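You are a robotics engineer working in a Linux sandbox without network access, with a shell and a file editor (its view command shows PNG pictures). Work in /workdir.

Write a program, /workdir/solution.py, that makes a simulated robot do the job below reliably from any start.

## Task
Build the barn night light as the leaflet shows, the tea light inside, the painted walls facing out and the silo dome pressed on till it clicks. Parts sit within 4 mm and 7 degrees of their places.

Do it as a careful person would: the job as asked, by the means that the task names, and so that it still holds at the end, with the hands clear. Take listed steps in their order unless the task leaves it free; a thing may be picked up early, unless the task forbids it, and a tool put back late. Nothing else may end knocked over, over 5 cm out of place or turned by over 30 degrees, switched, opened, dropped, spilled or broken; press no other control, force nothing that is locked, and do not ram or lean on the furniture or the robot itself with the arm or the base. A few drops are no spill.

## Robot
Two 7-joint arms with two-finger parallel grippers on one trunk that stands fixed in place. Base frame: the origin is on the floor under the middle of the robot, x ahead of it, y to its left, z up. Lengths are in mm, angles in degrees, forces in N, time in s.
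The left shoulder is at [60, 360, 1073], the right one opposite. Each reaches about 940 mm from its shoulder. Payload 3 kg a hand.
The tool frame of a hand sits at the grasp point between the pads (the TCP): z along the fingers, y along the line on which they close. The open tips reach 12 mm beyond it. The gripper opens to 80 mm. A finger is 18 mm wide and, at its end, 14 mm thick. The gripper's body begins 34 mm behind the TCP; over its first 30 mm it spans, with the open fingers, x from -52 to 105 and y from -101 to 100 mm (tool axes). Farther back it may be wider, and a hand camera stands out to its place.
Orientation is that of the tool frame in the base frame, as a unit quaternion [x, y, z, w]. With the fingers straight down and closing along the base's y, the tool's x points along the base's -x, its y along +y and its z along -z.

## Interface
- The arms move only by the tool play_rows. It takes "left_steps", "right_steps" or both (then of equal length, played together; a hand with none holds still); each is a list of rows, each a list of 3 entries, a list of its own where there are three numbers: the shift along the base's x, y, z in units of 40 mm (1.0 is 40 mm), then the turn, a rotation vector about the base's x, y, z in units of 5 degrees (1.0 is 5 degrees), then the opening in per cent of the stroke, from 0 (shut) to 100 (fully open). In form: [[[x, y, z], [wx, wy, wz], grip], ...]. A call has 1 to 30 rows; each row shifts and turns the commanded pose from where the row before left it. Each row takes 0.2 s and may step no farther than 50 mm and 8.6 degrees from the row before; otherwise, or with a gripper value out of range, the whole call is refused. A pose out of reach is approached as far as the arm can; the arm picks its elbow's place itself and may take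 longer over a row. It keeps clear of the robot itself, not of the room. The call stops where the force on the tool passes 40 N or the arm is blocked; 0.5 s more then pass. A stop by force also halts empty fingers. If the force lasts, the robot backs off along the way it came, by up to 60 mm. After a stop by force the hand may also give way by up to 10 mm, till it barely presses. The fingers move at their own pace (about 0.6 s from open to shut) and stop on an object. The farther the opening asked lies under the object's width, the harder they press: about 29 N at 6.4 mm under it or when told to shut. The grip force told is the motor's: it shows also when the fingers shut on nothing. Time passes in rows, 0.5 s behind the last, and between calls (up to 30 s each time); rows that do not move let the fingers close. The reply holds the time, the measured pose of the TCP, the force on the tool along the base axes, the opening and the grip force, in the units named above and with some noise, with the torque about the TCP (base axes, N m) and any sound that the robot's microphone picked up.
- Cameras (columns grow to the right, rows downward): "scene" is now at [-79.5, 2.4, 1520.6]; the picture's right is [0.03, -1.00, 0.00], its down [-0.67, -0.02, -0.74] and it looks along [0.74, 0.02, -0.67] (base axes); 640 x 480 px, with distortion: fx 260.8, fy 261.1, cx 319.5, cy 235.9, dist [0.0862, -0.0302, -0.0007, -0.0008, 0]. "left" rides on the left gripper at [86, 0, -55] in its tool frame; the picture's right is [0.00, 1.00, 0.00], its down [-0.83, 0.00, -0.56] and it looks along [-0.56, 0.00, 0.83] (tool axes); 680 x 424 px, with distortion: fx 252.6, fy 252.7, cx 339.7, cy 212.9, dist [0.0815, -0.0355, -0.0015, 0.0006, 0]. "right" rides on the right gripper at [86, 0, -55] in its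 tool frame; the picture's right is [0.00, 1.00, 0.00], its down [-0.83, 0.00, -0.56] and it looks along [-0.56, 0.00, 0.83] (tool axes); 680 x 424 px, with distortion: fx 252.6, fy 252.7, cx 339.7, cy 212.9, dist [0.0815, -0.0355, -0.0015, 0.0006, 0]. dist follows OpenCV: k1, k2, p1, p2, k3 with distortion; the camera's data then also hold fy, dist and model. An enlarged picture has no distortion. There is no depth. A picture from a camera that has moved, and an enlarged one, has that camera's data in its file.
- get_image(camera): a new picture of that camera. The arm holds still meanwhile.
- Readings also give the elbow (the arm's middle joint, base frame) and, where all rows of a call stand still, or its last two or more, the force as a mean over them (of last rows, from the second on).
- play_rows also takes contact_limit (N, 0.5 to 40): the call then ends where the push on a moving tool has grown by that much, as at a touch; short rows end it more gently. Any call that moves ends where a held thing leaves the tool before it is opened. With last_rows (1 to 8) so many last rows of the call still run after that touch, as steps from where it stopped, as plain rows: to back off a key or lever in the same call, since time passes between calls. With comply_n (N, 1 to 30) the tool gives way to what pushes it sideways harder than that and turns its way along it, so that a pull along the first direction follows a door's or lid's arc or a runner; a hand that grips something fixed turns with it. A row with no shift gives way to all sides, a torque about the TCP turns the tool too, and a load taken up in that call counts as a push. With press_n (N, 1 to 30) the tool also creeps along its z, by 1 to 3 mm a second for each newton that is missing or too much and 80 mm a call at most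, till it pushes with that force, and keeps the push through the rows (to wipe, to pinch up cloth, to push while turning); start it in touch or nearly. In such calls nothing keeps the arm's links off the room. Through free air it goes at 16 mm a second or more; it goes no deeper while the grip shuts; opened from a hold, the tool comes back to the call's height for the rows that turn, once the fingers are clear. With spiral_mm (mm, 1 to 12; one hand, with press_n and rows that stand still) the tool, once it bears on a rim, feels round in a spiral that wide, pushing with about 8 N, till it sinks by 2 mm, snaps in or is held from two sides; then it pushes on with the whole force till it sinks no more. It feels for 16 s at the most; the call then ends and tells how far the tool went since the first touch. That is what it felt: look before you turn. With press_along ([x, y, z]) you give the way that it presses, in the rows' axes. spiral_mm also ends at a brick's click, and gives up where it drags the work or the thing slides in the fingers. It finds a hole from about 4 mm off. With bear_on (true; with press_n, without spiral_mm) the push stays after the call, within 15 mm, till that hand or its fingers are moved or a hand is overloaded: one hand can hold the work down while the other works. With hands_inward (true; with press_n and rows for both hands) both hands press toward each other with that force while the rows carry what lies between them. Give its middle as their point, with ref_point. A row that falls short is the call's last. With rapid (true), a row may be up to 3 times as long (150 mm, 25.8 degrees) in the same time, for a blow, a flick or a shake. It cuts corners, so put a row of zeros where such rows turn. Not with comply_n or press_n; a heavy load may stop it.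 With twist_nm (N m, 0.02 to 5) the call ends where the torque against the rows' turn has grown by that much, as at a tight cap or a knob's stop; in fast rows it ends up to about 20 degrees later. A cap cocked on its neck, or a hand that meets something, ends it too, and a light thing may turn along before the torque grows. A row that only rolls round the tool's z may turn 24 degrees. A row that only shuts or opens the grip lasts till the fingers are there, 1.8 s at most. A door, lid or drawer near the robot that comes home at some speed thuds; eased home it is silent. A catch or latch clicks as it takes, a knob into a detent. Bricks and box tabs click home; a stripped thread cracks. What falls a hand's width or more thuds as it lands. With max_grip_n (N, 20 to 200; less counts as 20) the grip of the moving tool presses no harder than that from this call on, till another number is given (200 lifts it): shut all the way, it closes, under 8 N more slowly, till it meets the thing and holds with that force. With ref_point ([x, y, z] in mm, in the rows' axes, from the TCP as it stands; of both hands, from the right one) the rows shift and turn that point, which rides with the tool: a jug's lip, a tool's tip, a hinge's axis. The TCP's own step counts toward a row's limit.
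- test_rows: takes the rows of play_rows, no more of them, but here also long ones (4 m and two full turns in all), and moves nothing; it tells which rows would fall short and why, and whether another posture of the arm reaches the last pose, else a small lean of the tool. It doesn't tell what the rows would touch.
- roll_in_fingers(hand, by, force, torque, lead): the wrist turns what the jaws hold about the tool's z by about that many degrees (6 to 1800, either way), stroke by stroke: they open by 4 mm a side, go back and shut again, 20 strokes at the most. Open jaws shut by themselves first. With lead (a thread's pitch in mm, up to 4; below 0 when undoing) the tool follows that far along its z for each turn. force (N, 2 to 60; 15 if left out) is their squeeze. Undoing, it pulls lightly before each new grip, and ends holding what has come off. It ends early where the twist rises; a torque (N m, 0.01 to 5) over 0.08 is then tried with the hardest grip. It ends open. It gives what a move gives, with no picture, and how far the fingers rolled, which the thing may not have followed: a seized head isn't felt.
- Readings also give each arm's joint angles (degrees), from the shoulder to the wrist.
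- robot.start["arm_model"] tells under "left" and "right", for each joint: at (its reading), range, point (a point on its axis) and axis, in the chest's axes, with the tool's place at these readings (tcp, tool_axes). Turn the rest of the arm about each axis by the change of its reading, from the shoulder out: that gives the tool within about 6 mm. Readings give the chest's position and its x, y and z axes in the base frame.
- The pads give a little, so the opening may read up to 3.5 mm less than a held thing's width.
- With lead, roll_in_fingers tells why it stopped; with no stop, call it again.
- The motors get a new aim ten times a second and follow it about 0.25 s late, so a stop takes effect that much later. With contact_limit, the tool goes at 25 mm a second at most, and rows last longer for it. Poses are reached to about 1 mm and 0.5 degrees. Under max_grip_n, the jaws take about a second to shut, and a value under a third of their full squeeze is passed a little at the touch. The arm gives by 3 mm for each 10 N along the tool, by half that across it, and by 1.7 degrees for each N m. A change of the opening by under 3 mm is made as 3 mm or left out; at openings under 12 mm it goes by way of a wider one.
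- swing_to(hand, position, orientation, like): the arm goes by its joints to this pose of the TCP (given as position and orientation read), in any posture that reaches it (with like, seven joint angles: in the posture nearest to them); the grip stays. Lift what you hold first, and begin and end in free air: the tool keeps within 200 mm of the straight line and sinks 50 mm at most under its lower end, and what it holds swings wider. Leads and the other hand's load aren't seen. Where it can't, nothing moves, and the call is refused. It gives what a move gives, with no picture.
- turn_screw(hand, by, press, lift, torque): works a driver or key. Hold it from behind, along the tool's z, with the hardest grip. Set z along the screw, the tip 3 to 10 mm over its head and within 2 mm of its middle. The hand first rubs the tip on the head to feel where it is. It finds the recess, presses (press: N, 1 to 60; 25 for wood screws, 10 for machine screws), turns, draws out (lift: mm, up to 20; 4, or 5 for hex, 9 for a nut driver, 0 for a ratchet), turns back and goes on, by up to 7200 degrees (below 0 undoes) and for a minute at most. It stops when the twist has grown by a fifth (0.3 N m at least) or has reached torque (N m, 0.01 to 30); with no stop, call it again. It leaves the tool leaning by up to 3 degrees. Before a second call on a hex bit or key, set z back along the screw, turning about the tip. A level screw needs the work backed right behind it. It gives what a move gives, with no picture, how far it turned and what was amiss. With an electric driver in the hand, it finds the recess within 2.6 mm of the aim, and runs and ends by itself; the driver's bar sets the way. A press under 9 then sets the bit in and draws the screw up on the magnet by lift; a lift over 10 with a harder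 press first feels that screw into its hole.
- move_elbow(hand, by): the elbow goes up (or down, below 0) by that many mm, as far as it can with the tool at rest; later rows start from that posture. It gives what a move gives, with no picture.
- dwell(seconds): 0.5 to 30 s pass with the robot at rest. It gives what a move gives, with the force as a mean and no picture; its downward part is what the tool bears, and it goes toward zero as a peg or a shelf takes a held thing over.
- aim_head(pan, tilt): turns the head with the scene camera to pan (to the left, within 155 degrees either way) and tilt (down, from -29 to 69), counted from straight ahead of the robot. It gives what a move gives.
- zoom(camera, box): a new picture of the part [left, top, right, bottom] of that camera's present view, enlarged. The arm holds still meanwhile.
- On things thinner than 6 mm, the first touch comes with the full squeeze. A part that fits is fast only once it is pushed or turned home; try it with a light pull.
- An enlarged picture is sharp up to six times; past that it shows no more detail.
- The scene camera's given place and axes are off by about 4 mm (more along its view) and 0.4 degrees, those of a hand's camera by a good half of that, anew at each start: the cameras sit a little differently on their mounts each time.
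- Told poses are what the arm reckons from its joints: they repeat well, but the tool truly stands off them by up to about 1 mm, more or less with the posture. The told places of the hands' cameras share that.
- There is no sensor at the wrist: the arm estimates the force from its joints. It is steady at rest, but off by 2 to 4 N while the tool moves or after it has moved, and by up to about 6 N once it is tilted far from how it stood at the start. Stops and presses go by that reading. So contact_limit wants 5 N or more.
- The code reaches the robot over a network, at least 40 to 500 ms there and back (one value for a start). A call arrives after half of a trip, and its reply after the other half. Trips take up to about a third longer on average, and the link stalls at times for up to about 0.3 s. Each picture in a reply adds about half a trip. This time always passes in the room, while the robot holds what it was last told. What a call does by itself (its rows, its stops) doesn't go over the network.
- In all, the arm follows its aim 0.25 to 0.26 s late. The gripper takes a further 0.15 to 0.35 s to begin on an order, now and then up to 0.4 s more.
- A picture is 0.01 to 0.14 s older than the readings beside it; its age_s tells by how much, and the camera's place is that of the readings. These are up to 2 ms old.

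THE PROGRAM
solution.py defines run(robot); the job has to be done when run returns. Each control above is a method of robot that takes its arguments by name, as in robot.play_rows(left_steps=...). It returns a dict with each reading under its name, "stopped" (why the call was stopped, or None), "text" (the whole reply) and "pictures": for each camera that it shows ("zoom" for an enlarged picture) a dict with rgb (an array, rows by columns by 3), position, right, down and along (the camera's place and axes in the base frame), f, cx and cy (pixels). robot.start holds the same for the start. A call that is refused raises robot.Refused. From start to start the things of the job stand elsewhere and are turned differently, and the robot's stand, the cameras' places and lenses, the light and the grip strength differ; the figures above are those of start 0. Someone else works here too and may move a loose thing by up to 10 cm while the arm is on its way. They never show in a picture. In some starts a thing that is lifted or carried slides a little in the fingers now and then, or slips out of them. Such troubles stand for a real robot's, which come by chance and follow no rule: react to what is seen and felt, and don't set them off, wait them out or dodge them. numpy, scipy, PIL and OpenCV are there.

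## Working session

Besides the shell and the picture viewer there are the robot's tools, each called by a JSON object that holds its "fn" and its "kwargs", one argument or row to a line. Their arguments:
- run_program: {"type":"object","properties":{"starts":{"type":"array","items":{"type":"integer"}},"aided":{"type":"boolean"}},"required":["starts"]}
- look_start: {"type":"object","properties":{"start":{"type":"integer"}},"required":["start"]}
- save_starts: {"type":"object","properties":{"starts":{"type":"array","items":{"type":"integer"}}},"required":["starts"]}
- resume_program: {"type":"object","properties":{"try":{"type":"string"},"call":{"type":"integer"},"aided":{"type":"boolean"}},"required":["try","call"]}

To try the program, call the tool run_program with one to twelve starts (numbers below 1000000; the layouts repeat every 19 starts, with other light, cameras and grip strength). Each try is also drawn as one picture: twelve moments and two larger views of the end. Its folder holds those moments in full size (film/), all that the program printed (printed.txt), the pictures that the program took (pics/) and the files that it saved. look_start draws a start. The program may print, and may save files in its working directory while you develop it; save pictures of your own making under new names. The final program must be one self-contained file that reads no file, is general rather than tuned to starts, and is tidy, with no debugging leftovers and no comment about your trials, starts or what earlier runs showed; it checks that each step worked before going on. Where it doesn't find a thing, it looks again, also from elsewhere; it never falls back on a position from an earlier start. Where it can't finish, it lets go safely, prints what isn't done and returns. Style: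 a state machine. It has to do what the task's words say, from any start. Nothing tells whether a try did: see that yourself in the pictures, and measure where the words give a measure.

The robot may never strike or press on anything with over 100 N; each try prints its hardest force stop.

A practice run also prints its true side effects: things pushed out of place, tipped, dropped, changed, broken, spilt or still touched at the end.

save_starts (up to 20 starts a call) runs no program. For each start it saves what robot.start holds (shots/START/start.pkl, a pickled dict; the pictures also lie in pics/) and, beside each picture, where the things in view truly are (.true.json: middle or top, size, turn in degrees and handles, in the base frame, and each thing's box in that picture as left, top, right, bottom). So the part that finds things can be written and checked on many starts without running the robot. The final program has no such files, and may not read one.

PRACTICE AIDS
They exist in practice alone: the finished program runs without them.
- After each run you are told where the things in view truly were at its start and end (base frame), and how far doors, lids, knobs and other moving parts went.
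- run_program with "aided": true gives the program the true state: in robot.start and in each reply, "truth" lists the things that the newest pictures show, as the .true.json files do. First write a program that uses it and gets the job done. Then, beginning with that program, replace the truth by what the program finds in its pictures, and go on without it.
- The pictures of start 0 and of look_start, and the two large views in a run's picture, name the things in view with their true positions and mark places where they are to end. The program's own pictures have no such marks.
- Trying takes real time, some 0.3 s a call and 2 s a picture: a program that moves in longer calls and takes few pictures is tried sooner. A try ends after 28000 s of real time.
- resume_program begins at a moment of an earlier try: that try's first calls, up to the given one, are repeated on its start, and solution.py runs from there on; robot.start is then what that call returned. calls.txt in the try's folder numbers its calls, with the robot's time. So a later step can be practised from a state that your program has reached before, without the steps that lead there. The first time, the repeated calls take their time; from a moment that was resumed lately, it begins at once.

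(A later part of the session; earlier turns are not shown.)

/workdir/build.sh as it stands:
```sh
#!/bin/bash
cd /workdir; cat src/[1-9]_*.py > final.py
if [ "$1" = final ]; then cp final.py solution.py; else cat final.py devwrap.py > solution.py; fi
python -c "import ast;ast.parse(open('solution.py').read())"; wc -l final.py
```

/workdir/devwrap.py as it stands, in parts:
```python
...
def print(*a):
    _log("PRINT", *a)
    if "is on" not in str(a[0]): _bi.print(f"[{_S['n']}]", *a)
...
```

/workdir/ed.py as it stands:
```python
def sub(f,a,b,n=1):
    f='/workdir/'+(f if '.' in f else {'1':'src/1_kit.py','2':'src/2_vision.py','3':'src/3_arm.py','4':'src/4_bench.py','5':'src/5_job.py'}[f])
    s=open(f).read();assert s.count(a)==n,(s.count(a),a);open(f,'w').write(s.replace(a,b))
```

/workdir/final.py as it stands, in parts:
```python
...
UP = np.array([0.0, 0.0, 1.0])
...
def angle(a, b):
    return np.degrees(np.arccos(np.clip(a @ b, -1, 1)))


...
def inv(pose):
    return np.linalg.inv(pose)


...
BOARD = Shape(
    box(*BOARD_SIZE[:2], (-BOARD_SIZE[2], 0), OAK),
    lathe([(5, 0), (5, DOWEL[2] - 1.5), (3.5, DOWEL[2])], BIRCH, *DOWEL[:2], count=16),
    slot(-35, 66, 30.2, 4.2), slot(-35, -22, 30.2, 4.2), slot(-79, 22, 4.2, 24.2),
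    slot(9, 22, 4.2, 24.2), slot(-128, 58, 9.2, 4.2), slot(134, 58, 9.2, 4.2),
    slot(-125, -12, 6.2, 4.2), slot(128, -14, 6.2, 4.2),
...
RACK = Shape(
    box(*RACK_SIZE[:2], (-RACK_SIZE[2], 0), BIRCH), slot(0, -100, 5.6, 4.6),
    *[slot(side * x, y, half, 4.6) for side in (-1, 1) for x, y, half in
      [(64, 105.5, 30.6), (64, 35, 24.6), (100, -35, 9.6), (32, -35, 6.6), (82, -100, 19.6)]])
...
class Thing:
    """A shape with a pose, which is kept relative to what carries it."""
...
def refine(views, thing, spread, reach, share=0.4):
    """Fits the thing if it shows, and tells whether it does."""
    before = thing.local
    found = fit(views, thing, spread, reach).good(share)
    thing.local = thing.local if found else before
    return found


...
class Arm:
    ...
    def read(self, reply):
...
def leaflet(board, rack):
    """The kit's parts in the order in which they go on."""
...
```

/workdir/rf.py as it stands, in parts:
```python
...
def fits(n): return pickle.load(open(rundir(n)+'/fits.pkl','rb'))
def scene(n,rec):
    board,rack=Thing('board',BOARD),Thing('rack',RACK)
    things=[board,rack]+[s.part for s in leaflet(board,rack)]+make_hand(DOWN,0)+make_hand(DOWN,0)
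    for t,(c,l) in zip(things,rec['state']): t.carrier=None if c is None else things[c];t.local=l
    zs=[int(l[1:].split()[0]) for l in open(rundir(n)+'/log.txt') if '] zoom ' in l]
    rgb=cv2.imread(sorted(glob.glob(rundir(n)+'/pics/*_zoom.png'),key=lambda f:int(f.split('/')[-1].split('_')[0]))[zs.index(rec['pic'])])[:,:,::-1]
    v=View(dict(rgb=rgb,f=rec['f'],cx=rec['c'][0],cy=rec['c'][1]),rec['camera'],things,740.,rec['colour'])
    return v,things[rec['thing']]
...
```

```bash
cd /workdir && export OMP_NUM_THREADS=1 && cat > tl2.py <<'E'
# false alarms of the tea-light re-check over all stored `locate` looks
from rf import *
import os
from multiprocessing import Pool
def one(d):
    n='%d_%s'%(int(d[5:8]),d.split('start')[1]);out=[]
    try: F=fits(n)
    except Exception: return out
    for k,rec in enumerate(F):
        if 'poses' not in rec or len(rec['poses'])==15 or len(rec['state'])<20: continue
        if rec['state'][2][0]!=0 or rec['thing']==2: continue
        try:
            vs=[scene(n,r)[0] for r in rec['views']]
        except Exception as e: continue
        base=vs[0].things
        for v in vs[1:]:
            v.things[:20]=base[:20]
        lamp=base[2];seat=leaflet(Thing('b',BOARD),Thing('r',RACK))[0].seat
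        base[rec['thing']].local=None
        ok=refine(vs,lamp,(3,3,3,6,6,0),6,0.8)
        off=inv(seat)@lamp.local
        tr=[(t['centre'][2],t['tilt']) for t in rec['truth'] or [] if 'tea light' in t['name']]
        out.append((n,k,base[rec['thing']].name,bool(ok),round(off[2,3],1),round(angle(off[:3,2],UP),1),tr))
    return out
if __name__=='__main__':
    ds=[d for d in sorted(glob.glob('keep/0*_start*')) if int(d[5:8])>=20]
    with Pool(min(8,os.cpu_count())) as p: R=sum(p.map(one,ds,1),[])
    print(len(R),'looks;',sum(r[3] for r in R),'fitted')
    print('alarms',[r for r in R if r[4]>2 and r[5]>4])
    for r in sorted(R,key=lambda r:-min(r[4]/2,r[5]/4))[:12]: print(r)
E
timeout 560 python tl2.py
```

```text
1381 looks; 249 fitted
alarms [('34_131', 196, 'back gable', True, np.float64(3.0), np.float64(6.1), [(778.0, 7)]), ('34_131', 216, 'back gable', True, np.float64(2.8), np.float64(5.8), [(778.0, 7)]), ('34_131', 236, 'back gable', True, np.float64(3.0), np.float64(6.0), [(778.0, 7)]), ('36_131', 20, 'back gable', False, np.float64(5.3), np.float64(5.7), [(778.0, 7)]), ('36_131', 50, 'back gable', False, np.float64(2.6), np.float64(6.3), [(778.0, 7)]), ('36_131', 71, 'back gable', False, np.float64(2.4), np.float64(6.5), [(778.0, 7)]), ('36_131', 92, 'back gable', False, np.float64(2.7), np.float64(6.5), [(778.0, 7)]), ('36_131', 166, 'cupola', False, np.float64(2.7), np.float64(6.5), [(778.0, 7)]), ('36_131', 177, 'cupola', False, np.float64(2.7), np.float64(6.5), [(778.0, 7)]), ('36_131', 224, 'lower white ring', False, np.float64(2.7), np.float64(6.5), [(778.0, 7)]), ('36_131', 298, 'right pine', False, np.float64(2.7), np.float64(6.5), [(778.0, 7)])]
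('34_131', 196, 'back gable', True, np.float64(3.0), np.float64(6.1), [(778.0, 7)])
('34_131', 236, 'back gable', True, np.float64(3.0), np.float64(6.0), [(778.0, 7)])
('36_131', 20, 'back gable', False, np.float64(5.3), np.float64(5.7), [(778.0, 7)])
('34_131', 216, 'back gable', True, np.float64(2.8), np.float64(5.8), [(778.0, 7)])
('36_131', 92, 'back gable', False, np.float64(2.7), np.float64(6.5), [(778.0, 7)])
('36_131', 166, 'cupola', False, np.float64(2.7), np.float64(6.5), [(778.0, 7)])
('36_131', 177, 'cupola', False, np.float64(2.7), np.float64(6.5), [(778.0, 7)])
('36_131', 224, 'lower white ring', False, np.float64(2.7), np.float64(6.5), [(778.0, 7)])
('36_131', 298, 'right pine', False, np.float64(2.7), np.float64(6.5), [(778.0, 7)])
('36_131', 50, 'back gable', False, np.float64(2.6), np.float64(6.3), [(778.0, 7)])
('36_131', 71, 'back gable', False, np.float64(2.4), np.float64(6.5), [(778.0, 7)])
('23_7', 193, 'front gable', True, np.float64(1.9), np.float64(5.6), [(777.0, 7)])
```

```bash
cd /workdir && export OMP_NUM_THREADS=1 && python - <<'E'
s=open('tl2.py').read()
s=s.replace("print('alarms',[r for r in R if r[4]>2 and r[5]>4])","R=[r for r in R if not r[0].endswith('131')]").replace("[:12]","[:16]")
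open('tl2.py','w').write(s)
E
timeout 560 python tl2.py
```

```text
1381 looks; 249 fitted
('23_7', 193, 'front gable', True, np.float64(1.9), np.float64(5.6), [(777.0, 7)])
('23_5', 208, 'back gable', True, np.float64(1.2), np.float64(2.7), [(775.0, 0)])
('23_1', 408, 'back gable', True, np.float64(1.4), np.float64(2.2), [(775.0, 0)])
('23_7', 180, 'front gable', False, np.float64(2.0), np.float64(2.2), [(777.0, 7)])
('29_68', 1416, 'left fence', True, np.float64(1.1), np.float64(2.2), [(775.0, 0)])
('29_68', 738, 'left wall', True, np.float64(1.5), np.float64(2.1), [(775.0, 0)])
('29_68', 697, 'left wall', True, np.float64(1.0), np.float64(2.3), [(775.0, 0)])
('29_68', 1135, 'red ring', True, np.float64(1.0), np.float64(3.5), [(775.0, 0)])
('29_68', 782, 'left wall', True, np.float64(1.0), np.float64(1.9), [(775.0, 0)])
('29_68', 804, 'left wall', True, np.float64(1.0), np.float64(1.9), [(775.0, 0)])
('23_5', 148, 'back gable', True, np.float64(1.6), np.float64(1.8), [(775.0, 0)])
('28_54', 227, 'left wall', True, np.float64(0.9), np.float64(2.0), [(775.0, 0)])
('28_54', 228, 'left wall', True, np.float64(0.9), np.float64(2.0), [(775.0, 0)])
('29_68', 719, 'left wall', True, np.float64(0.9), np.float64(1.9), [(775.0, 0)])
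('29_68', 760, 'left wall', True, np.float64(0.9), np.float64(1.8), [(775.0, 0)])
('29_68', 826, 'left wall', True, np.float64(1.0), np.float64(1.8), [(775.0, 0)])
```

```bash
cd /workdir && export OMP_NUM_THREADS=1 && python - <<'E'
from ed import sub
sub('5',"above > 2 and askew > 4:\n            print","above > 1.7 and askew > 4.5:\n            print")
E
awk 'length>120' src/*.py; ./build.sh final; python -m pyflakes solution.py 2>/dev/null | head; timeout 500 python fake.py 0 7 2>&1 | tail -8; md5sum solution.py; rm -rf src_v7; cp -r src src_v7; cp solution.py solution_v7_final.py
```

```text
2152 final.py
0 HAUL rack [730. 338. -98.]>[722. 362. -98.]; HAUL board [ 803.   -0. -101.]>[ 788.   25. -104.]; aside cupola r [ 628. -396.]; HAUL board [ 788.   25. -104.]>[660.  65. -98.]; All parts are on. {} sim 966s calls 373 cpu 11
7 HAUL rack [736. 287. -99.]>[728. 311. -99.]; aside cupola r [ 556. -204.]; HAUL board [813. -54. -99.]>[ 767.  -15. -112.]; aside cupola r [ 556. -456.]; HAUL board [ 767.  -15. -112.]>[ 628.   20. -100.]; All parts are on. {} sim 995s calls 386 cpu 12
cc3f4f8fe81da1f39e833b82ef326a63  solution.py
```

{"fn": "run_program", "kwargs": {
  "starts": [133,134,135,136,137,138,139,140,141,142,143,144]
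}}

```text
start 133: the program ran to its end; ended at 1495 s after 601 calls; force stops 0; side effects: none; picture: runs/039_start133/film.png
truly, at the start (base frame, mm): barn base board middle [803.0, 5.0, 801.0], turned -101.0 degrees; barn gable middle [842.0, 392.0, 802.0], turned -98.0 degrees; barn gable middle [824.0, 265.0, 802.0], turned -98.0 degrees; barn side wall middle [772.0, 401.0, 780.0], turned -98.0 degrees; barn side wall middle [755.0, 275.0, 780.0], turned -98.0 degrees; plywood pine middle [708.0, 447.0, 791.0], turned -98.0 degrees; plywood pine middle [681.0, 248.0, 791.0], turned -98.0 degrees; plywood sunflower middle [699.0, 379.0, 782.0], turned -98.0 degrees; plywood sunflower middle [690.0, 316.0, 782.0], turned -98.0 degrees; picket fence middle [641.0, 437.0, 772.0], turned -98.0 degrees; picket fence middle [619.0, 275.0, 772.0], turned -98.0 degrees; battery tea light middle [650.0, 13.0, 757.0], turned -92.0 degrees; barn roof middle [928.0, -264.0, 777.0], turned -87.0 degrees; cupola middle [629.0, 112.0, 754.0], turned -85.0 degrees; heart finial middle [630.0, 356.0, 768.0], turned -98.0 degrees; silo ring middle [646.0, -196.0, 755.0], turned -85.0 degrees
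truly, at the end (base frame, mm): barn base board middle [664.0, 64.0, 801.0], turned -97.0 degrees; barn gable middle [734.0, 90.0, 806.0], turned 82.0 degrees; barn gable middle [647.0, 102.0, 806.0], turned -98.0 degrees; barn side wall middle [696.0, 139.0, 784.0], turned 172.0 degrees; barn side wall middle [685.0, 52.0, 784.0], turned -7.0 degrees; plywood pine middle [739.0, 183.0, 795.0], turned -98.0 degrees; plywood pine middle [704.0, -77.0, 795.0], turned -98.0 degrees; plywood sunflower middle [669.0, 189.0, 786.0], turned -98.0 degrees; plywood sunflower middle [633.0, -62.0, 786.0], turned -97.0 degrees; picket fence middle [589.0, -2.0, 776.0], turned -98.0 degrees; picket fence middle [614.0, 186.0, 776.0], turned -98.0 degrees; battery tea light middle [691.0, 95.0, 775.0], turned -11.0 degrees; barn roof middle [691.0, 96.0, 848.0], turned -98.0 degrees; cupola middle [691.0, 96.0, 890.0], turned -98.0 degrees; heart finial middle [691.0, 96.0, 914.0], turned -98.0 degrees; silo ring middle [686.0, -18.0, 837.0], turned -63.0 degrees
The tea light is on the board.
The front gable is on the board.
The back gable is on the board.
The left wall is on the board.
The right wall is on the board.
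The roof is on the board.
The cupola is on the roof.
The heart is on the cupola.
The lower white ring is on the board.
The red ring is on the board.
The upper white ring is on the board.
The dome is on the board.
Trouble: stopped in row 6 (left hand): the held thing left the tool; the commanded pose is now the measured one
The left sunflower is on the board.
The right sunflower is on the board.
The right pine is on the board.
The left pine is on the board.
The left fence is on the board.
The right fence is on the board.
All parts are on.

start 134: the program ran to its end; ended at 1070 s after 515 calls; force stops 0; side effects: none; picture: runs/039_start134/film.png
truly, at the start (base frame, mm): barn base board middle [776.0, -31.0, 801.0], turned -104.0 degrees; barn gable middle [838.0, 434.0, 802.0], turned -72.0 degrees; barn gable middle [878.0, 313.0, 802.0], turned -72.0 degrees; barn side wall middle [772.0, 412.0, 780.0], turned -72.0 degrees; barn side wall middle [812.0, 290.0, 780.0], turned -72.0 degrees; plywood pine middle [694.0, 424.0, 791.0], turned -72.0 degrees; plywood pine middle [757.0, 234.0, 791.0], turned -72.0 degrees; plywood sunflower middle [715.0, 359.0, 782.0], turned -72.0 degrees; plywood sunflower middle [735.0, 299.0, 782.0], turned -72.0 degrees; picket fence middle [638.0, 386.0, 772.0], turned -72.0 degrees; picket fence middle [690.0, 231.0, 772.0], turned -72.0 degrees; battery tea light middle [592.0, -27.0, 757.0], turned -120.0 degrees; barn roof middle [863.0, -307.0, 777.0], turned -82.0 degrees; cupola middle [620.0, 73.0, 754.0], turned -114.0 degrees; heart finial middle [664.0, 308.0, 768.0], turned -72.0 degrees; silo ring middle [617.0, -265.0, 755.0], turned -97.0 degrees
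truly, at the end (base frame, mm): barn base board middle [632.0, 27.0, 801.0], turned -96.0 degrees; barn gable middle [702.0, 55.0, 806.0], turned 84.0 degrees; barn gable middle [614.0, 65.0, 806.0], turned -96.0 degrees; barn side wall middle [662.0, 104.0, 784.0], turned 174.0 degrees; barn side wall middle [653.0, 16.0, 784.0], turned -6.0 degrees; plywood pine middle [703.0, 149.0, 795.0], turned -96.0 degrees; plywood pine middle [676.0, -112.0, 795.0], turned -96.0 degrees; plywood sunflower middle [633.0, 153.0, 786.0], turned -96.0 degrees; plywood sunflower middle [605.0, -98.0, 786.0], turned -96.0 degrees; picket fence middle [559.0, -40.0, 776.0], turned -96.0 degrees; picket fence middle [579.0, 149.0, 776.0], turned -95.0 degrees; battery tea light middle [659.0, 60.0, 775.0], turned 159.0 degrees; barn roof middle [659.0, 60.0, 848.0], turned -96.0 degrees; cupola middle [659.0, 60.0, 890.0], turned -96.0 degrees; heart finial middle [659.0, 60.0, 914.0], turned -96.0 degrees; silo ring middle [656.0, -53.0, 837.0], turned -74.0 degrees
The tea light is on the board.
The front gable is on the board.
The back gable is on the board.
The left wall is on the board.
The right wall is on the board.
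The roof is on the board.
The cupola is on the roof.
The heart is on the cupola.
The lower white ring is on the board.
The red ring is on the board.
The upper white ring is on the board.
The dome is on the board.
The left sunflower is on the board.
The right sunflower is on the board.
The right pine is on the board.
The left pine is on the board.
The left fence is on the board.
The right fence is on the board.
All parts are on.

start 135: the program ran to its end; ended at 1045 s after 525 calls; force stops 0; side effects: none; picture: runs/039_start135/film.png
truly, at the start (base frame, mm): barn base board middle [764.0, -34.0, 801.0], turned -89.0 degrees; barn gable middle [816.0, 376.0, 802.0], turned -96.0 degrees; barn gable middle [803.0, 248.0, 802.0], turned -96.0 degrees; barn side wall middle [746.0, 382.0, 780.0], turned -96.0 degrees; barn side wall middle [734.0, 255.0, 780.0], turned -96.0 degrees; plywood pine middle [680.0, 425.0, 791.0], turned -96.0 degrees; plywood pine middle [661.0, 226.0, 791.0], turned -96.0 degrees; plywood sunflower middle [673.0, 357.0, 782.0], turned -96.0 degrees; plywood sunflower middle [667.0, 294.0, 782.0], turned -96.0 degrees; picket fence middle [614.0, 413.0, 772.0], turned -96.0 degrees; picket fence middle [598.0, 250.0, 772.0], turned -96.0 degrees; battery tea light middle [607.0, -44.0, 757.0], turned -66.0 degrees; barn roof middle [891.0, -311.0, 777.0], turned -77.0 degrees; cupola middle [632.0, 151.0, 754.0], turned -120.0 degrees; heart finial middle [606.0, 332.0, 768.0], turned -96.0 degrees; silo ring middle [603.0, -171.0, 755.0], turned -66.0 degrees
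truly, at the end (base frame, mm): barn base board middle [645.0, 38.0, 801.0], turned -96.0 degrees; barn gable middle [714.0, 66.0, 806.0], turned 84.0 degrees; barn gable middle [626.0, 75.0, 806.0], turned -96.0 degrees; barn side wall middle [674.0, 115.0, 784.0], turned 174.0 degrees; barn side wall middle [666.0, 27.0, 784.0], turned -5.0 degrees; plywood pine middle [715.0, 160.0, 795.0], turned -96.0 degrees; plywood pine middle [689.0, -101.0, 795.0], turned -96.0 degrees; plywood sunflower middle [645.0, 164.0, 786.0], turned -96.0 degrees; plywood sunflower middle [618.0, -88.0, 786.0], turned -96.0 degrees; picket fence middle [572.0, -30.0, 776.0], turned -96.0 degrees; picket fence middle [590.0, 159.0, 776.0], turned -96.0 degrees; battery tea light middle [670.0, 70.0, 775.0], turned -73.0 degrees; barn roof middle [670.0, 71.0, 848.0], turned -96.0 degrees; cupola middle [670.0, 71.0, 890.0], turned -95.0 degrees; heart finial middle [670.0, 71.0, 914.0], turned -96.0 degrees; silo ring middle [669.0, -43.0, 777.0], turned -27.0 degrees
The tea light is on the board.
The front gable is on the board.
The back gable is on the board.
The left wall is on the board.
The right wall is on the board.
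The roof is on the board.
The cupola is on the roof.
The heart is on the cupola.
The lower white ring is on the board.
The red ring is on the board.
The upper white ring is on the board.
The dome is on the board.
The left sunflower is on the board.
The right sunflower is on the board.
The right pine is on the board.
The left pine is on the board.
The left fence is on the board.
The right fence is on the board.
All parts are on.

start 136: the program ran to its end; ended at 1163 s after 549 calls; force stops 0; side effects: none; picture: runs/039_start136/film.png
truly, at the start (base frame, mm): barn base board middle [775.0, 23.0, 801.0], turned -97.0 degrees; barn gable middle [859.0, 478.0, 802.0], turned -66.0 degrees; barn gable middle [911.0, 361.0, 802.0], turned -66.0 degrees; barn side wall middle [795.0, 450.0, 780.0], turned -66.0 degrees; barn side wall middle [847.0, 333.0, 780.0], turned -66.0 degrees; plywood pine middle [717.0, 454.0, 791.0], turned -66.0 degrees; plywood pine middle [798.0, 272.0, 791.0], turned -66.0 degrees; plywood sunflower middle [744.0, 392.0, 782.0], turned -66.0 degrees; plywood sunflower middle [770.0, 334.0, 782.0], turned -66.0 degrees; picket fence middle [665.0, 412.0, 772.0], turned -66.0 degrees; picket fence middle [731.0, 262.0, 772.0], turned -66.0 degrees; battery tea light middle [624.0, -102.0, 757.0], turned -78.0 degrees; barn roof middle [845.0, -256.0, 777.0], turned -64.0 degrees; cupola middle [629.0, 34.0, 754.0], turned -81.0 degrees; heart finial middle [698.0, 337.0, 768.0], turned -66.0 degrees; silo ring middle [605.0, -207.0, 755.0], turned -53.0 degrees
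truly, at the end (base frame, mm): barn base board middle [691.0, 44.0, 801.0], turned -114.0 degrees; barn gable middle [766.0, 49.0, 806.0], turned 66.0 degrees; barn gable middle [685.0, 85.0, 806.0], turned -114.0 degrees; barn side wall middle [743.0, 107.0, 784.0], turned 156.0 degrees; barn side wall middle [707.0, 27.0, 784.0], turned -24.0 degrees; plywood pine middle [796.0, 137.0, 795.0], turned -114.0 degrees; plywood pine middle [689.0, -102.0, 795.0], turned -114.0 degrees; plywood sunflower middle [731.0, 163.0, 786.0], turned -114.0 degrees; plywood sunflower middle [626.0, -67.0, 786.0], turned -114.0 degrees; picket fence middle [600.0, 2.0, 776.0], turned -114.0 degrees; picket fence middle [678.0, 176.0, 776.0], turned -114.0 degrees; barn roof middle [726.0, 66.0, 848.0], turned -114.0 degrees; cupola middle [725.0, 66.0, 890.0], turned -114.0 degrees; heart finial middle [725.0, 66.0, 914.0], turned -114.0 degrees; silo ring middle [688.0, -40.0, 777.0], turned -33.0 degrees; silo ring middle [688.0, -40.0, 807.0], turned -70.0 degrees
The tea light is on the board.
The front gable is on the board.
The back gable is on the board.
The left wall is on the board.
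Trouble: stopped in row 4 (left hand): the held thing left the tool; the commanded pose is now the measured one
The right wall is on the board.
The roof is on the board.
The cupola is on the roof.
The heart is on the cupola.
The lower white ring is on the board.
The red ring is on the board.
The upper white ring is on the board.
The dome is on the board.
The left sunflower is on the board.
The right sunflower is on the board.
The right pine is on the board.
The left pine is on the board.
The left fence is on the board.
The right fence is on the board.
All parts are on.

start 137: the program ran to its end; ended at 1617 s after 697 calls; force stops 0; side effects: none; picture: runs/039_start137/film.png
truly, at the start (base frame, mm): barn base board middle [823.0, 68.0, 801.0], turned -66.0 degrees; barn gable middle [908.0, 465.0, 802.0], turned -94.0 degrees; barn gable middle [899.0, 337.0, 802.0], turned -94.0 degrees; barn side wall middle [838.0, 469.0, 780.0], turned -94.0 degrees; barn side wall middle [829.0, 341.0, 780.0], turned -94.0 degrees; plywood pine middle [770.0, 510.0, 791.0], turned -94.0 degrees; plywood pine middle [757.0, 310.0, 791.0], turned -94.0 degrees; plywood sunflower middle [766.0, 442.0, 782.0], turned -94.0 degrees; plywood sunflower middle [762.0, 378.0, 782.0], turned -94.0 degrees; picket fence middle [704.0, 496.0, 772.0], turned -94.0 degrees; picket fence middle [694.0, 332.0, 772.0], turned -94.0 degrees; battery tea light middle [585.0, 25.0, 757.0], turned -89.0 degrees; barn roof middle [846.0, -227.0, 777.0], turned -82.0 degrees; cupola middle [610.0, 216.0, 754.0], turned -95.0 degrees; heart finial middle [699.0, 414.0, 768.0], turned -94.0 degrees; silo ring middle [630.0, -194.0, 755.0], turned -80.0 degrees
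truly, at the end (base frame, mm): barn base board middle [673.0, 117.0, 801.0], turned -85.0 degrees; barn gable middle [736.0, 158.0, 806.0], turned 95.0 degrees; barn gable middle [648.0, 150.0, 806.0], turned -85.0 degrees; barn side wall middle [688.0, 198.0, 784.0], turned -175.0 degrees; barn side wall middle [696.0, 110.0, 784.0], turned 5.0 degrees; plywood pine middle [719.0, 250.0, 795.0], turned -85.0 degrees; plywood pine middle [744.0, -10.0, 795.0], turned -85.0 degrees; plywood sunflower middle [650.0, 241.0, 786.0], turned -84.0 degrees; plywood sunflower middle [671.0, -11.0, 786.0], turned -85.0 degrees; picket fence middle [615.0, 36.0, 776.0], turned -84.0 degrees; picket fence middle [597.0, 226.0, 776.0], turned -85.0 degrees; battery tea light middle [693.0, 153.0, 775.0], turned -7.0 degrees; barn roof middle [692.0, 154.0, 848.0], turned -85.0 degrees; cupola middle [692.0, 155.0, 890.0], turned -85.0 degrees; heart finial middle [693.0, 155.0, 914.0], turned -85.0 degrees; silo ring middle [712.0, 43.0, 837.0], turned -45.0 degrees
The tea light is on the board.
The front gable is on the board.
Trouble: stopped in row 7 (left hand): the held thing left the tool; the commanded pose is now the measured one
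The back gable is on the board.
Trouble: stopped in row 6 (left hand): the held thing left the tool; the commanded pose is now the measured one
The left wall is on the board.
The right wall is on the board.
The roof is on the board.
Trouble: stopped in row 17 (right hand): the held thing left the tool; the commanded pose is now the measured one
The cupola is on the roof.
The heart is on the cupola.
The lower white ring is on the board.
The red ring is on the board.
The upper white ring is on the board.
The dome is on the board.
The left sunflower is on the board.
The right sunflower is on the board.
The right pine is on the board.
The left pine is on the board.
The left fence is on the board.
The right fence is on the board.
All parts are on.

start 138: the program ran to its end; ended at 1084 s after 507 calls; force stops 0; side effects: none; picture: runs/039_start138/film.png
truly, at the start (base frame, mm): barn base board middle [844.0, 82.0, 801.0], turned -106.0 degrees; barn gable middle [809.0, 471.0, 802.0], turned -88.0 degrees; barn gable middle [813.0, 343.0, 802.0], turned -88.0 degrees; barn side wall middle [739.0, 469.0, 780.0], turned -88.0 degrees; barn side wall middle [743.0, 341.0, 780.0], turned -88.0 degrees; plywood pine middle [668.0, 503.0, 791.0], turned -88.0 degrees; plywood pine middle [674.0, 303.0, 791.0], turned -88.0 degrees; plywood sunflower middle [670.0, 435.0, 782.0], turned -88.0 degrees; plywood sunflower middle [672.0, 371.0, 782.0], turned -88.0 degrees; picket fence middle [603.0, 483.0, 772.0], turned -88.0 degrees; picket fence middle [609.0, 319.0, 772.0], turned -88.0 degrees; battery tea light middle [621.0, -29.0, 757.0], turned -118.0 degrees; barn roof middle [896.0, -212.0, 777.0], turned -95.0 degrees; cupola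 middle [634.0, 151.0, 754.0], turned -102.0 degrees; heart finial middle [606.0, 401.0, 768.0], turned -88.0 degrees; silo ring middle [624.0, -146.0, 755.0], turned -108.0 degrees
truly, at the end (base frame, mm): barn base board middle [717.0, 102.0, 801.0], turned -111.0 degrees; barn gable middle [791.0, 110.0, 806.0], turned 68.0 degrees; barn gable middle [709.0, 142.0, 806.0], turned -111.0 degrees; barn side wall middle [766.0, 167.0, 784.0], turned 159.0 degrees; barn side wall middle [734.0, 85.0, 784.0], turned -21.0 degrees; plywood pine middle [818.0, 199.0, 795.0], turned -111.0 degrees; plywood pine middle [722.0, -44.0, 795.0], turned -111.0 degrees; plywood sunflower middle [751.0, 223.0, 786.0], turned -111.0 degrees; plywood sunflower middle [658.0, -12.0, 786.0], turned -111.0 degrees; picket fence middle [628.0, 56.0, 776.0], turned -112.0 degrees; picket fence middle [697.0, 233.0, 776.0], turned -111.0 degrees; battery tea light middle [751.0, 126.0, 775.0], turned -34.0 degrees; barn roof middle [750.0, 126.0, 848.0], turned -111.0 degrees; cupola middle [750.0, 127.0, 890.0], turned -111.0 degrees; heart finial middle [751.0, 127.0, 914.0], turned -111.0 degrees; silo ring middle [718.0, 18.0, 777.0], turned -130.0 degrees
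The tea light is on the board.
The front gable is on the board.
The back gable is on the board.
The left wall is on the board.
The right wall is on the board.
The roof is on the board.
The cupola is on the roof.
The heart is on the cupola.
The lower white ring is on the board.
The red ring is on the board.
The upper white ring is on the board.
The dome is on the board.
The left sunflower is on the board.
The right sunflower is on the board.
The right pine is on the board.
The left pine is on the board.
The left fence is on the board.
The right fence is on the board.
All parts are on.

start 139: the program ran to its end; ended at 1213 s after 554 calls; force stops 0; side effects: none; picture: runs/039_start139/film.png
truly, at the start (base frame, mm): barn base board middle [809.0, 30.0, 801.0], turned -82.0 degrees; barn gable middle [835.0, 426.0, 802.0], turned -89.0 degrees; barn gable middle [837.0, 298.0, 802.0], turned -89.0 degrees; barn side wall middle [765.0, 424.0, 780.0], turned -89.0 degrees; barn side wall middle [767.0, 296.0, 780.0], turned -89.0 degrees; plywood pine middle [694.0, 459.0, 791.0], turned -89.0 degrees; plywood pine middle [698.0, 259.0, 791.0], turned -89.0 degrees; plywood sunflower middle [695.0, 391.0, 782.0], turned -89.0 degrees; plywood sunflower middle [697.0, 327.0, 782.0], turned -89.0 degrees; picket fence middle [629.0, 439.0, 772.0], turned -89.0 degrees; picket fence middle [633.0, 275.0, 772.0], turned -89.0 degrees; battery tea light middle [645.0, -112.0, 757.0], turned -95.0 degrees; barn roof middle [865.0, -289.0, 777.0], turned -94.0 degrees; cupola middle [650.0, 107.0, 754.0], turned -69.0 degrees; heart finial middle [631.0, 357.0, 768.0], turned -89.0 degrees; silo ring middle [602.0, -189.0, 755.0], turned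 -123.0 degrees
truly, at the end (base frame, mm): barn base board middle [655.0, 73.0, 801.0], turned -92.0 degrees; barn gable middle [722.0, 106.0, 806.0], turned 88.0 degrees; barn gable middle [634.0, 109.0, 806.0], turned -92.0 degrees; barn side wall middle [679.0, 151.0, 784.0], turned 178.0 degrees; barn side wall middle [676.0, 63.0, 784.0], turned -2.0 degrees; plywood pine middle [716.0, 199.0, 795.0], turned -92.0 degrees; plywood pine middle [710.0, -63.0, 795.0], turned -92.0 degrees; plywood sunflower middle [646.0, 198.0, 786.0], turned -91.0 degrees; plywood sunflower middle [638.0, -54.0, 786.0], turned -91.0 degrees; picket fence middle [587.0, 0.0, 776.0], turned -91.0 degrees; picket fence middle [592.0, 190.0, 776.0], turned -92.0 degrees; battery tea light middle [679.0, 107.0, 775.0], turned -127.0 degrees; barn roof middle [679.0, 107.0, 848.0], turned -92.0 degrees; cupola middle [679.0, 108.0, 890.0], turned -91.0 degrees; heart finial middle [679.0, 108.0, 914.0], turned -92.0 degrees; silo ring middle [684.0, -6.0, 837.0], turned -107.0 degrees
The tea light is on the board.
The front gable is on the board.
The back gable is on the board.
The left wall is on the board.
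Trouble: stopped in row 8 (left hand): the held thing left the tool; the commanded pose is now the measured one
The right wall is on the board.
The roof is on the board.
The cupola is on the roof.
The heart is on the cupola.
The lower white ring is on the board.
The red ring is on the board.
The upper white ring is on the board.
The dome is on the board.
The left sunflower is on the board.
The right sunflower is on the board.
The right pine is on the board.
The left pine is on the board.
The left fence is on the board.
Trouble: stopped in row 10 (left hand): the held thing left the tool; the commanded pose is now the measured one
The right fence is on the board.
All parts are on.

start 140: the program ran to its end; ended at 1302 s after 573 calls; force stops 0; side effects: none; picture: runs/039_start140/film.png
truly, at the start (base frame, mm): barn base board middle [811.0, -53.0, 801.0], turned -99.0 degrees; barn gable middle [848.0, 334.0, 802.0], turned -99.0 degrees; barn gable middle [828.0, 208.0, 802.0], turned -99.0 degrees; barn side wall middle [779.0, 345.0, 780.0], turned -99.0 degrees; barn side wall middle [758.0, 219.0, 780.0], turned -99.0 degrees; plywood pine middle [716.0, 392.0, 791.0], turned -99.0 degrees; plywood pine middle [684.0, 195.0, 791.0], turned -99.0 degrees; plywood sunflower middle [705.0, 325.0, 782.0], turned -99.0 degrees; plywood sunflower middle [694.0, 262.0, 782.0], turned -99.0 degrees; picket fence middle [649.0, 385.0, 772.0], turned -99.0 degrees; picket fence middle [622.0, 223.0, 772.0], turned -99.0 degrees; battery tea light middle [655.0, -92.0, 757.0], turned -64.0 degrees; barn roof middle [822.0, -310.0, 777.0], turned -101.0 degrees; cupola middle [687.0, 123.0, 754.0], turned -95.0 degrees; heart finial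 middle [635.0, 304.0, 768.0], turned -99.0 degrees; silo ring middle [627.0, -263.0, 755.0], turned -111.0 degrees
truly, at the end (base frame, mm): barn base board middle [625.0, 14.0, 801.0], turned -96.0 degrees; barn gable middle [695.0, 42.0, 806.0], turned 84.0 degrees; barn gable middle [607.0, 51.0, 806.0], turned -96.0 degrees; barn side wall middle [655.0, 90.0, 784.0], turned 174.0 degrees; barn side wall middle [646.0, 3.0, 784.0], turned -6.0 degrees; plywood pine middle [696.0, 135.0, 795.0], turned -96.0 degrees; plywood pine middle [669.0, -126.0, 795.0], turned -96.0 degrees; plywood sunflower middle [626.0, 139.0, 786.0], turned -95.0 degrees; plywood sunflower middle [598.0, -112.0, 786.0], turned -96.0 degrees; picket fence middle [552.0, -54.0, 776.0], turned -96.0 degrees; picket fence middle [571.0, 135.0, 776.0], turned -96.0 degrees; battery tea light middle [652.0, 46.0, 775.0], turned -100.0 degrees; barn roof middle [651.0, 46.0, 848.0], turned -96.0 degrees; cupola middle [651.0, 46.0, 890.0], turned 84.0 degrees; heart finial middle [651.0, 45.0, 914.0], turned -96.0 degrees; silo ring middle [649.0, -67.0, 837.0], turned -95.0 degrees
The tea light is on the board.
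Trouble: stopped in row 7 (right hand): the held thing left the tool; the commanded pose is now the measured one
The front gable is on the board.
The back gable is on the board.
The left wall is on the board.
The right wall is on the board.
The roof is on the board.
The cupola is on the roof.
The heart is on the cupola.
Trouble: stopped in row 6 (right hand): the held thing left the tool; the commanded pose is now the measured one
The lower white ring is on the board.
The red ring is on the board.
The upper white ring is on the board.
The dome is on the board.
The left sunflower is on the board.
The right sunflower is on the board.
The right pine is on the board.
The left pine is on the board.
The left fence is on the board.
The right fence is on the board.
All parts are on.

start 141: the program ran to its end; ended at 1041 s after 530 calls; force stops 0; side effects: none; picture: runs/039_start141/film.png
truly, at the start (base frame, mm): barn base board middle [775.0, 13.0, 801.0], turned -90.0 degrees; barn gable middle [904.0, 429.0, 802.0], turned -98.0 degrees; barn gable middle [887.0, 302.0, 802.0], turned -98.0 degrees; barn side wall middle [835.0, 438.0, 780.0], turned -98.0 degrees; barn side wall middle [818.0, 311.0, 780.0], turned -98.0 degrees; plywood pine middle [770.0, 483.0, 791.0], turned -98.0 degrees; plywood pine middle [744.0, 285.0, 791.0], turned -98.0 degrees; plywood sunflower middle [761.0, 415.0, 782.0], turned -98.0 degrees; plywood sunflower middle [753.0, 352.0, 782.0], turned -98.0 degrees; picket fence middle [703.0, 473.0, 772.0], turned -98.0 degrees; picket fence middle [682.0, 311.0, 772.0], turned -98.0 degrees; battery tea light middle [597.0, 17.0, 757.0], turned -110.0 degrees; barn roof middle [894.0, -254.0, 777.0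], turned -65.0 degrees; cupola middle [641.0, 139.0, 754.0], turned -100.0 degrees; heart finial middle [693.0, 392.0, 768.0], turned -98.0 degrees; silo ring middle [615.0, -130.0, 755.0], turned -79.0 degrees
truly, at the end (base frame, mm): barn base board middle [687.0, 81.0, 801.0], turned -103.0 degrees; barn gable middle [759.0, 101.0, 806.0], turned 77.0 degrees; barn gable middle [673.0, 120.0, 806.0], turned -103.0 degrees; barn side wall middle [726.0, 153.0, 784.0], turned 167.0 degrees; barn side wall middle [706.0, 67.0, 784.0], turned -13.0 degrees; plywood pine middle [772.0, 193.0, 795.0], turned -103.0 degrees; plywood pine middle [714.0, -63.0, 795.0], turned -103.0 degrees; plywood sunflower middle [703.0, 206.0, 786.0], turned -103.0 degrees; plywood sunflower middle [645.0, -41.0, 786.0], turned -103.0 degrees; picket fence middle [606.0, 22.0, 776.0], turned -102.0 degrees; picket fence middle [648.0, 208.0, 776.0], turned -103.0 degrees; battery tea light middle [717.0, 109.0, 775.0], turned -33.0 degrees; barn roof middle [717.0, 110.0, 848.0], turned -103.0 degrees; cupola middle [717.0, 109.0, 890.0], turned -102.0 degrees; heart finial middle [717.0, 109.0, 914.0], turned -102.0 degrees; silo ring middle [702.0, -2.0, 777.0], turned -48.0 degrees
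The tea light is on the board.
The front gable is on the board.
The back gable is on the board.
The left wall is on the board.
The right wall is on the board.
Trouble: the roof is not where it was
The roof is on the board.
The cupola is on the roof.
The heart is on the cupola.
The lower white ring is on the board.
The red ring is on the board.
The upper white ring is on the board.
The dome is on the board.
The left sunflower is on the board.
The right sunflower is on the board.
The right pine is on the board.
The left pine is on the board.
The left fence is on the board.
The right fence is on the board.
All parts are on.

start 142: the program ran to its end; ended at 1279 s after 510 calls; force stops 0; side effects: none; picture: runs/039_start142/film.png
truly, at the start (base frame, mm): barn base board middle [780.0, -14.0, 801.0], turned -92.0 degrees; barn gable middle [970.0, 350.0, 802.0], turned -106.0 degrees; barn gable middle [935.0, 227.0, 802.0], turned -106.0 degrees; barn side wall middle [903.0, 370.0, 780.0], turned -106.0 degrees; barn side wall middle [867.0, 247.0, 780.0], turned -106.0 degrees; plywood pine middle [846.0, 424.0, 791.0], turned -106.0 degrees; plywood pine middle [790.0, 232.0, 791.0], turned -106.0 degrees; plywood sunflower middle [827.0, 358.0, 782.0], turned -106.0 degrees; plywood sunflower middle [809.0, 297.0, 782.0], turned -106.0 degrees; picket fence middle [778.0, 424.0, 772.0], turned -106.0 degrees; picket fence middle [733.0, 267.0, 772.0], turned -106.0 degrees; battery tea light middle [625.0, -63.0, 757.0], turned -123.0 degrees; barn roof middle [862.0, -284.0, 777.0], turned -105.0 degrees; cupola middle [633.0, 31.0, 754.0], turned -91.0 degrees; heart finial middle [755.0, 346.0, 768.0], turned -106.0 degrees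; silo ring middle [621.0, -217.0, 755.0], turned -62.0 degrees
truly, at the end (base frame, mm): barn base board middle [659.0, 48.0, 801.0], turned -101.0 degrees; barn gable middle [730.0, 69.0, 806.0], turned 79.0 degrees; barn gable middle [644.0, 86.0, 806.0], turned -101.0 degrees; barn side wall middle [695.0, 121.0, 784.0], turned 169.0 degrees; barn side wall middle [678.0, 35.0, 784.0], turned -11.0 degrees; plywood pine middle [739.0, 162.0, 795.0], turned -101.0 degrees; plywood pine middle [691.0, -95.0, 795.0], turned -101.0 degrees; plywood sunflower middle [671.0, 173.0, 786.0], turned -101.0 degrees; plywood sunflower middle [621.0, -75.0, 786.0], turned -101.0 degrees; picket fence middle [580.0, -13.0, 776.0], turned -100.0 degrees; picket fence middle [615.0, 173.0, 776.0], turned -101.0 degrees; battery tea light middle [687.0, 77.0, 775.0], turned 166.0 degrees; barn roof middle [687.0, 78.0, 848.0], turned -101.0 degrees; cupola middle [687.0, 78.0, 890.0], turned -101.0 degrees; heart finial middle [687.0, 79.0, 914.0], turned -101.0 degrees; silo ring middle [675.0, -35.0, 777.0], turned -12.0 degrees
The tea light is on the board.
The front gable is on the board.
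The back gable is on the board.
The left wall is on the board.
The right wall is on the board.
The roof is on the board.
The cupola is on the roof.
The heart is on the cupola.
The lower white ring is on the board.
The red ring is on the board.
The upper white ring is on the board.
The dome is on the board.
The left sunflower is on the board.
The right sunflower is on the board.
The right pine is on the board.
The left pine is on the board.
The left fence is on the board.
The right fence is on the board.
All parts are on.

start 143: the program ran to its end; ended at 1102 s after 546 calls; force stops 0; side effects: none; picture: runs/039_start143/film.png
truly, at the start (base frame, mm): barn base board middle [811.0, -72.0, 801.0], turned -114.0 degrees; barn gable middle [856.0, 316.0, 802.0], turned -97.0 degrees; barn gable middle [840.0, 189.0, 802.0], turned -97.0 degrees; barn side wall middle [787.0, 325.0, 780.0], turned -97.0 degrees; barn side wall middle [771.0, 198.0, 780.0], turned -97.0 degrees; plywood pine middle [722.0, 370.0, 791.0], turned -97.0 degrees; plywood pine middle [697.0, 171.0, 791.0], turned -97.0 degrees; plywood sunflower middle [713.0, 302.0, 782.0], turned -97.0 degrees; plywood sunflower middle [705.0, 239.0, 782.0], turned -97.0 degrees; picket fence middle [655.0, 360.0, 772.0], turned -97.0 degrees; picket fence middle [635.0, 197.0, 772.0], turned -97.0 degrees; battery tea light middle [593.0, -116.0, 757.0], turned -98.0 degrees; barn roof middle [817.0, -380.0, 777.0], turned -95.0 degrees; cupola middle [610.0, -59.0, 754.0], turned -117.0 degrees; heart finial middle [645.0, 278.0, 768.0], turned -97.0 degrees; silo ring middle [593.0, -236.0, 755.0], turned -86.0 degrees
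truly, at the end (base frame, mm): barn base board middle [662.0, -28.0, 801.0], turned -121.0 degrees; barn gable middle [737.0, -32.0, 806.0], turned 59.0 degrees; barn gable middle [661.0, 13.0, 806.0], turned -121.0 degrees; barn side wall middle [721.0, 28.0, 784.0], turned 149.0 degrees; barn side wall middle [676.0, -47.0, 784.0], turned -31.0 degrees; plywood pine middle [778.0, 52.0, 795.0], turned -121.0 degrees; plywood pine middle [643.0, -173.0, 795.0], turned -121.0 degrees; plywood sunflower middle [716.0, 85.0, 786.0], turned -121.0 degrees; plywood sunflower middle [584.0, -131.0, 786.0], turned -121.0 degrees; picket fence middle [567.0, -59.0, 776.0], turned -121.0 degrees; picket fence middle [665.0, 104.0, 776.0], turned -121.0 degrees; battery tea light middle [700.0, -9.0, 775.0], turned 172.0 degrees; barn roof middle [699.0, -10.0, 848.0], turned -121.0 degrees; cupola middle [700.0, -9.0, 890.0], turned -121.0 degrees; heart finial middle [700.0, -9.0, 914.0], turned -121.0 degrees; silo ring middle [650.0, -112.0, 837.0], turned -72.0 degrees
The tea light is on the board.
The front gable is on the board.
The back gable is on the board.
The left wall is on the board.
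The right wall is on the board.
The roof is on the board.
The cupola is on the roof.
The heart is on the cupola.
The lower white ring is on the board.
The red ring is on the board.
The upper white ring is on the board.
The dome is on the board.
The left sunflower is on the board.
The right sunflower is on the board.
The right pine is on the board.
The left pine is on the board.
The left fence is on the board.
The right fence is on the board.
All parts are on.

start 144: the program ran to its end; ended at 720 s after 294 calls; force stops 0; side effects: none; picture: runs/039_start144/film.png
truly, at the start (base frame, mm): barn base board middle [783.0, 52.0, 801.0], turned -78.0 degrees; barn gable middle [818.0, 432.0, 802.0], turned -101.0 degrees; barn gable middle [794.0, 307.0, 802.0], turned -101.0 degrees; barn side wall middle [750.0, 446.0, 780.0], turned -101.0 degrees; barn side wall middle [725.0, 320.0, 780.0], turned -101.0 degrees; plywood pine middle [688.0, 495.0, 791.0], turned -101.0 degrees; plywood pine middle [649.0, 298.0, 791.0], turned -101.0 degrees; plywood sunflower middle [675.0, 428.0, 782.0], turned -101.0 degrees; plywood sunflower middle [663.0, 365.0, 782.0], turned -101.0 degrees; picket fence middle [621.0, 489.0, 772.0], turned -101.0 degrees; picket fence middle [589.0, 329.0, 772.0], turned -101.0 degrees; battery tea light middle [611.0, 11.0, 757.0], turned -97.0 degrees; barn roof middle [926.0, -205.0, 777.0], turned -100.0 degrees; cupola middle [592.0, 86.0, 754.0], turned -90.0 degrees; heart finial middle [605.0, 409.0, 768.0], turned -101.0 degrees; silo ring middle [593.0, -165.0, 755.0], turned -122.0 degrees
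truly, at the end (base frame, mm): barn base board middle [783.0, 52.0, 801.0], turned -78.0 degrees; barn gable middle [818.0, 432.0, 802.0], turned -101.0 degrees; barn gable middle [794.0, 307.0, 802.0], turned -101.0 degrees; barn side wall middle [750.0, 446.0, 780.0], turned -101.0 degrees; barn side wall middle [725.0, 320.0, 780.0], turned -101.0 degrees; plywood pine middle [688.0, 495.0, 791.0], turned -101.0 degrees; plywood pine middle [649.0, 298.0, 791.0], turned -101.0 degrees; plywood sunflower middle [675.0, 428.0, 782.0], turned -101.0 degrees; plywood sunflower middle [663.0, 365.0, 782.0], turned -101.0 degrees; picket fence middle [621.0, 489.0, 772.0], turned -101.0 degrees; picket fence middle [589.0, 329.0, 772.0], turned -101.0 degrees; battery tea light middle [611.0, 11.0, 757.0], turned -97.0 degrees; barn roof middle [926.0, -205.0, 777.0], turned -100.0 degrees; cupola middle [592.0, 86.0, 754.0], turned -90.0 degrees; heart finial middle [605.0, 409.0, 768.0], turned -101.0 degrees; silo ring middle [593.0, -165.0, 755.0], turned -122.0 degrees
Trouble: cannot find the rack
Trouble: cannot find the rack
Not done: tea light, front gable, back gable, left wall, right wall, roof, cupola, heart, lower white ring, red ring, upper white ring, dome, left sunflower, right sunflower, right pine, left pine, left fence, right fence
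```

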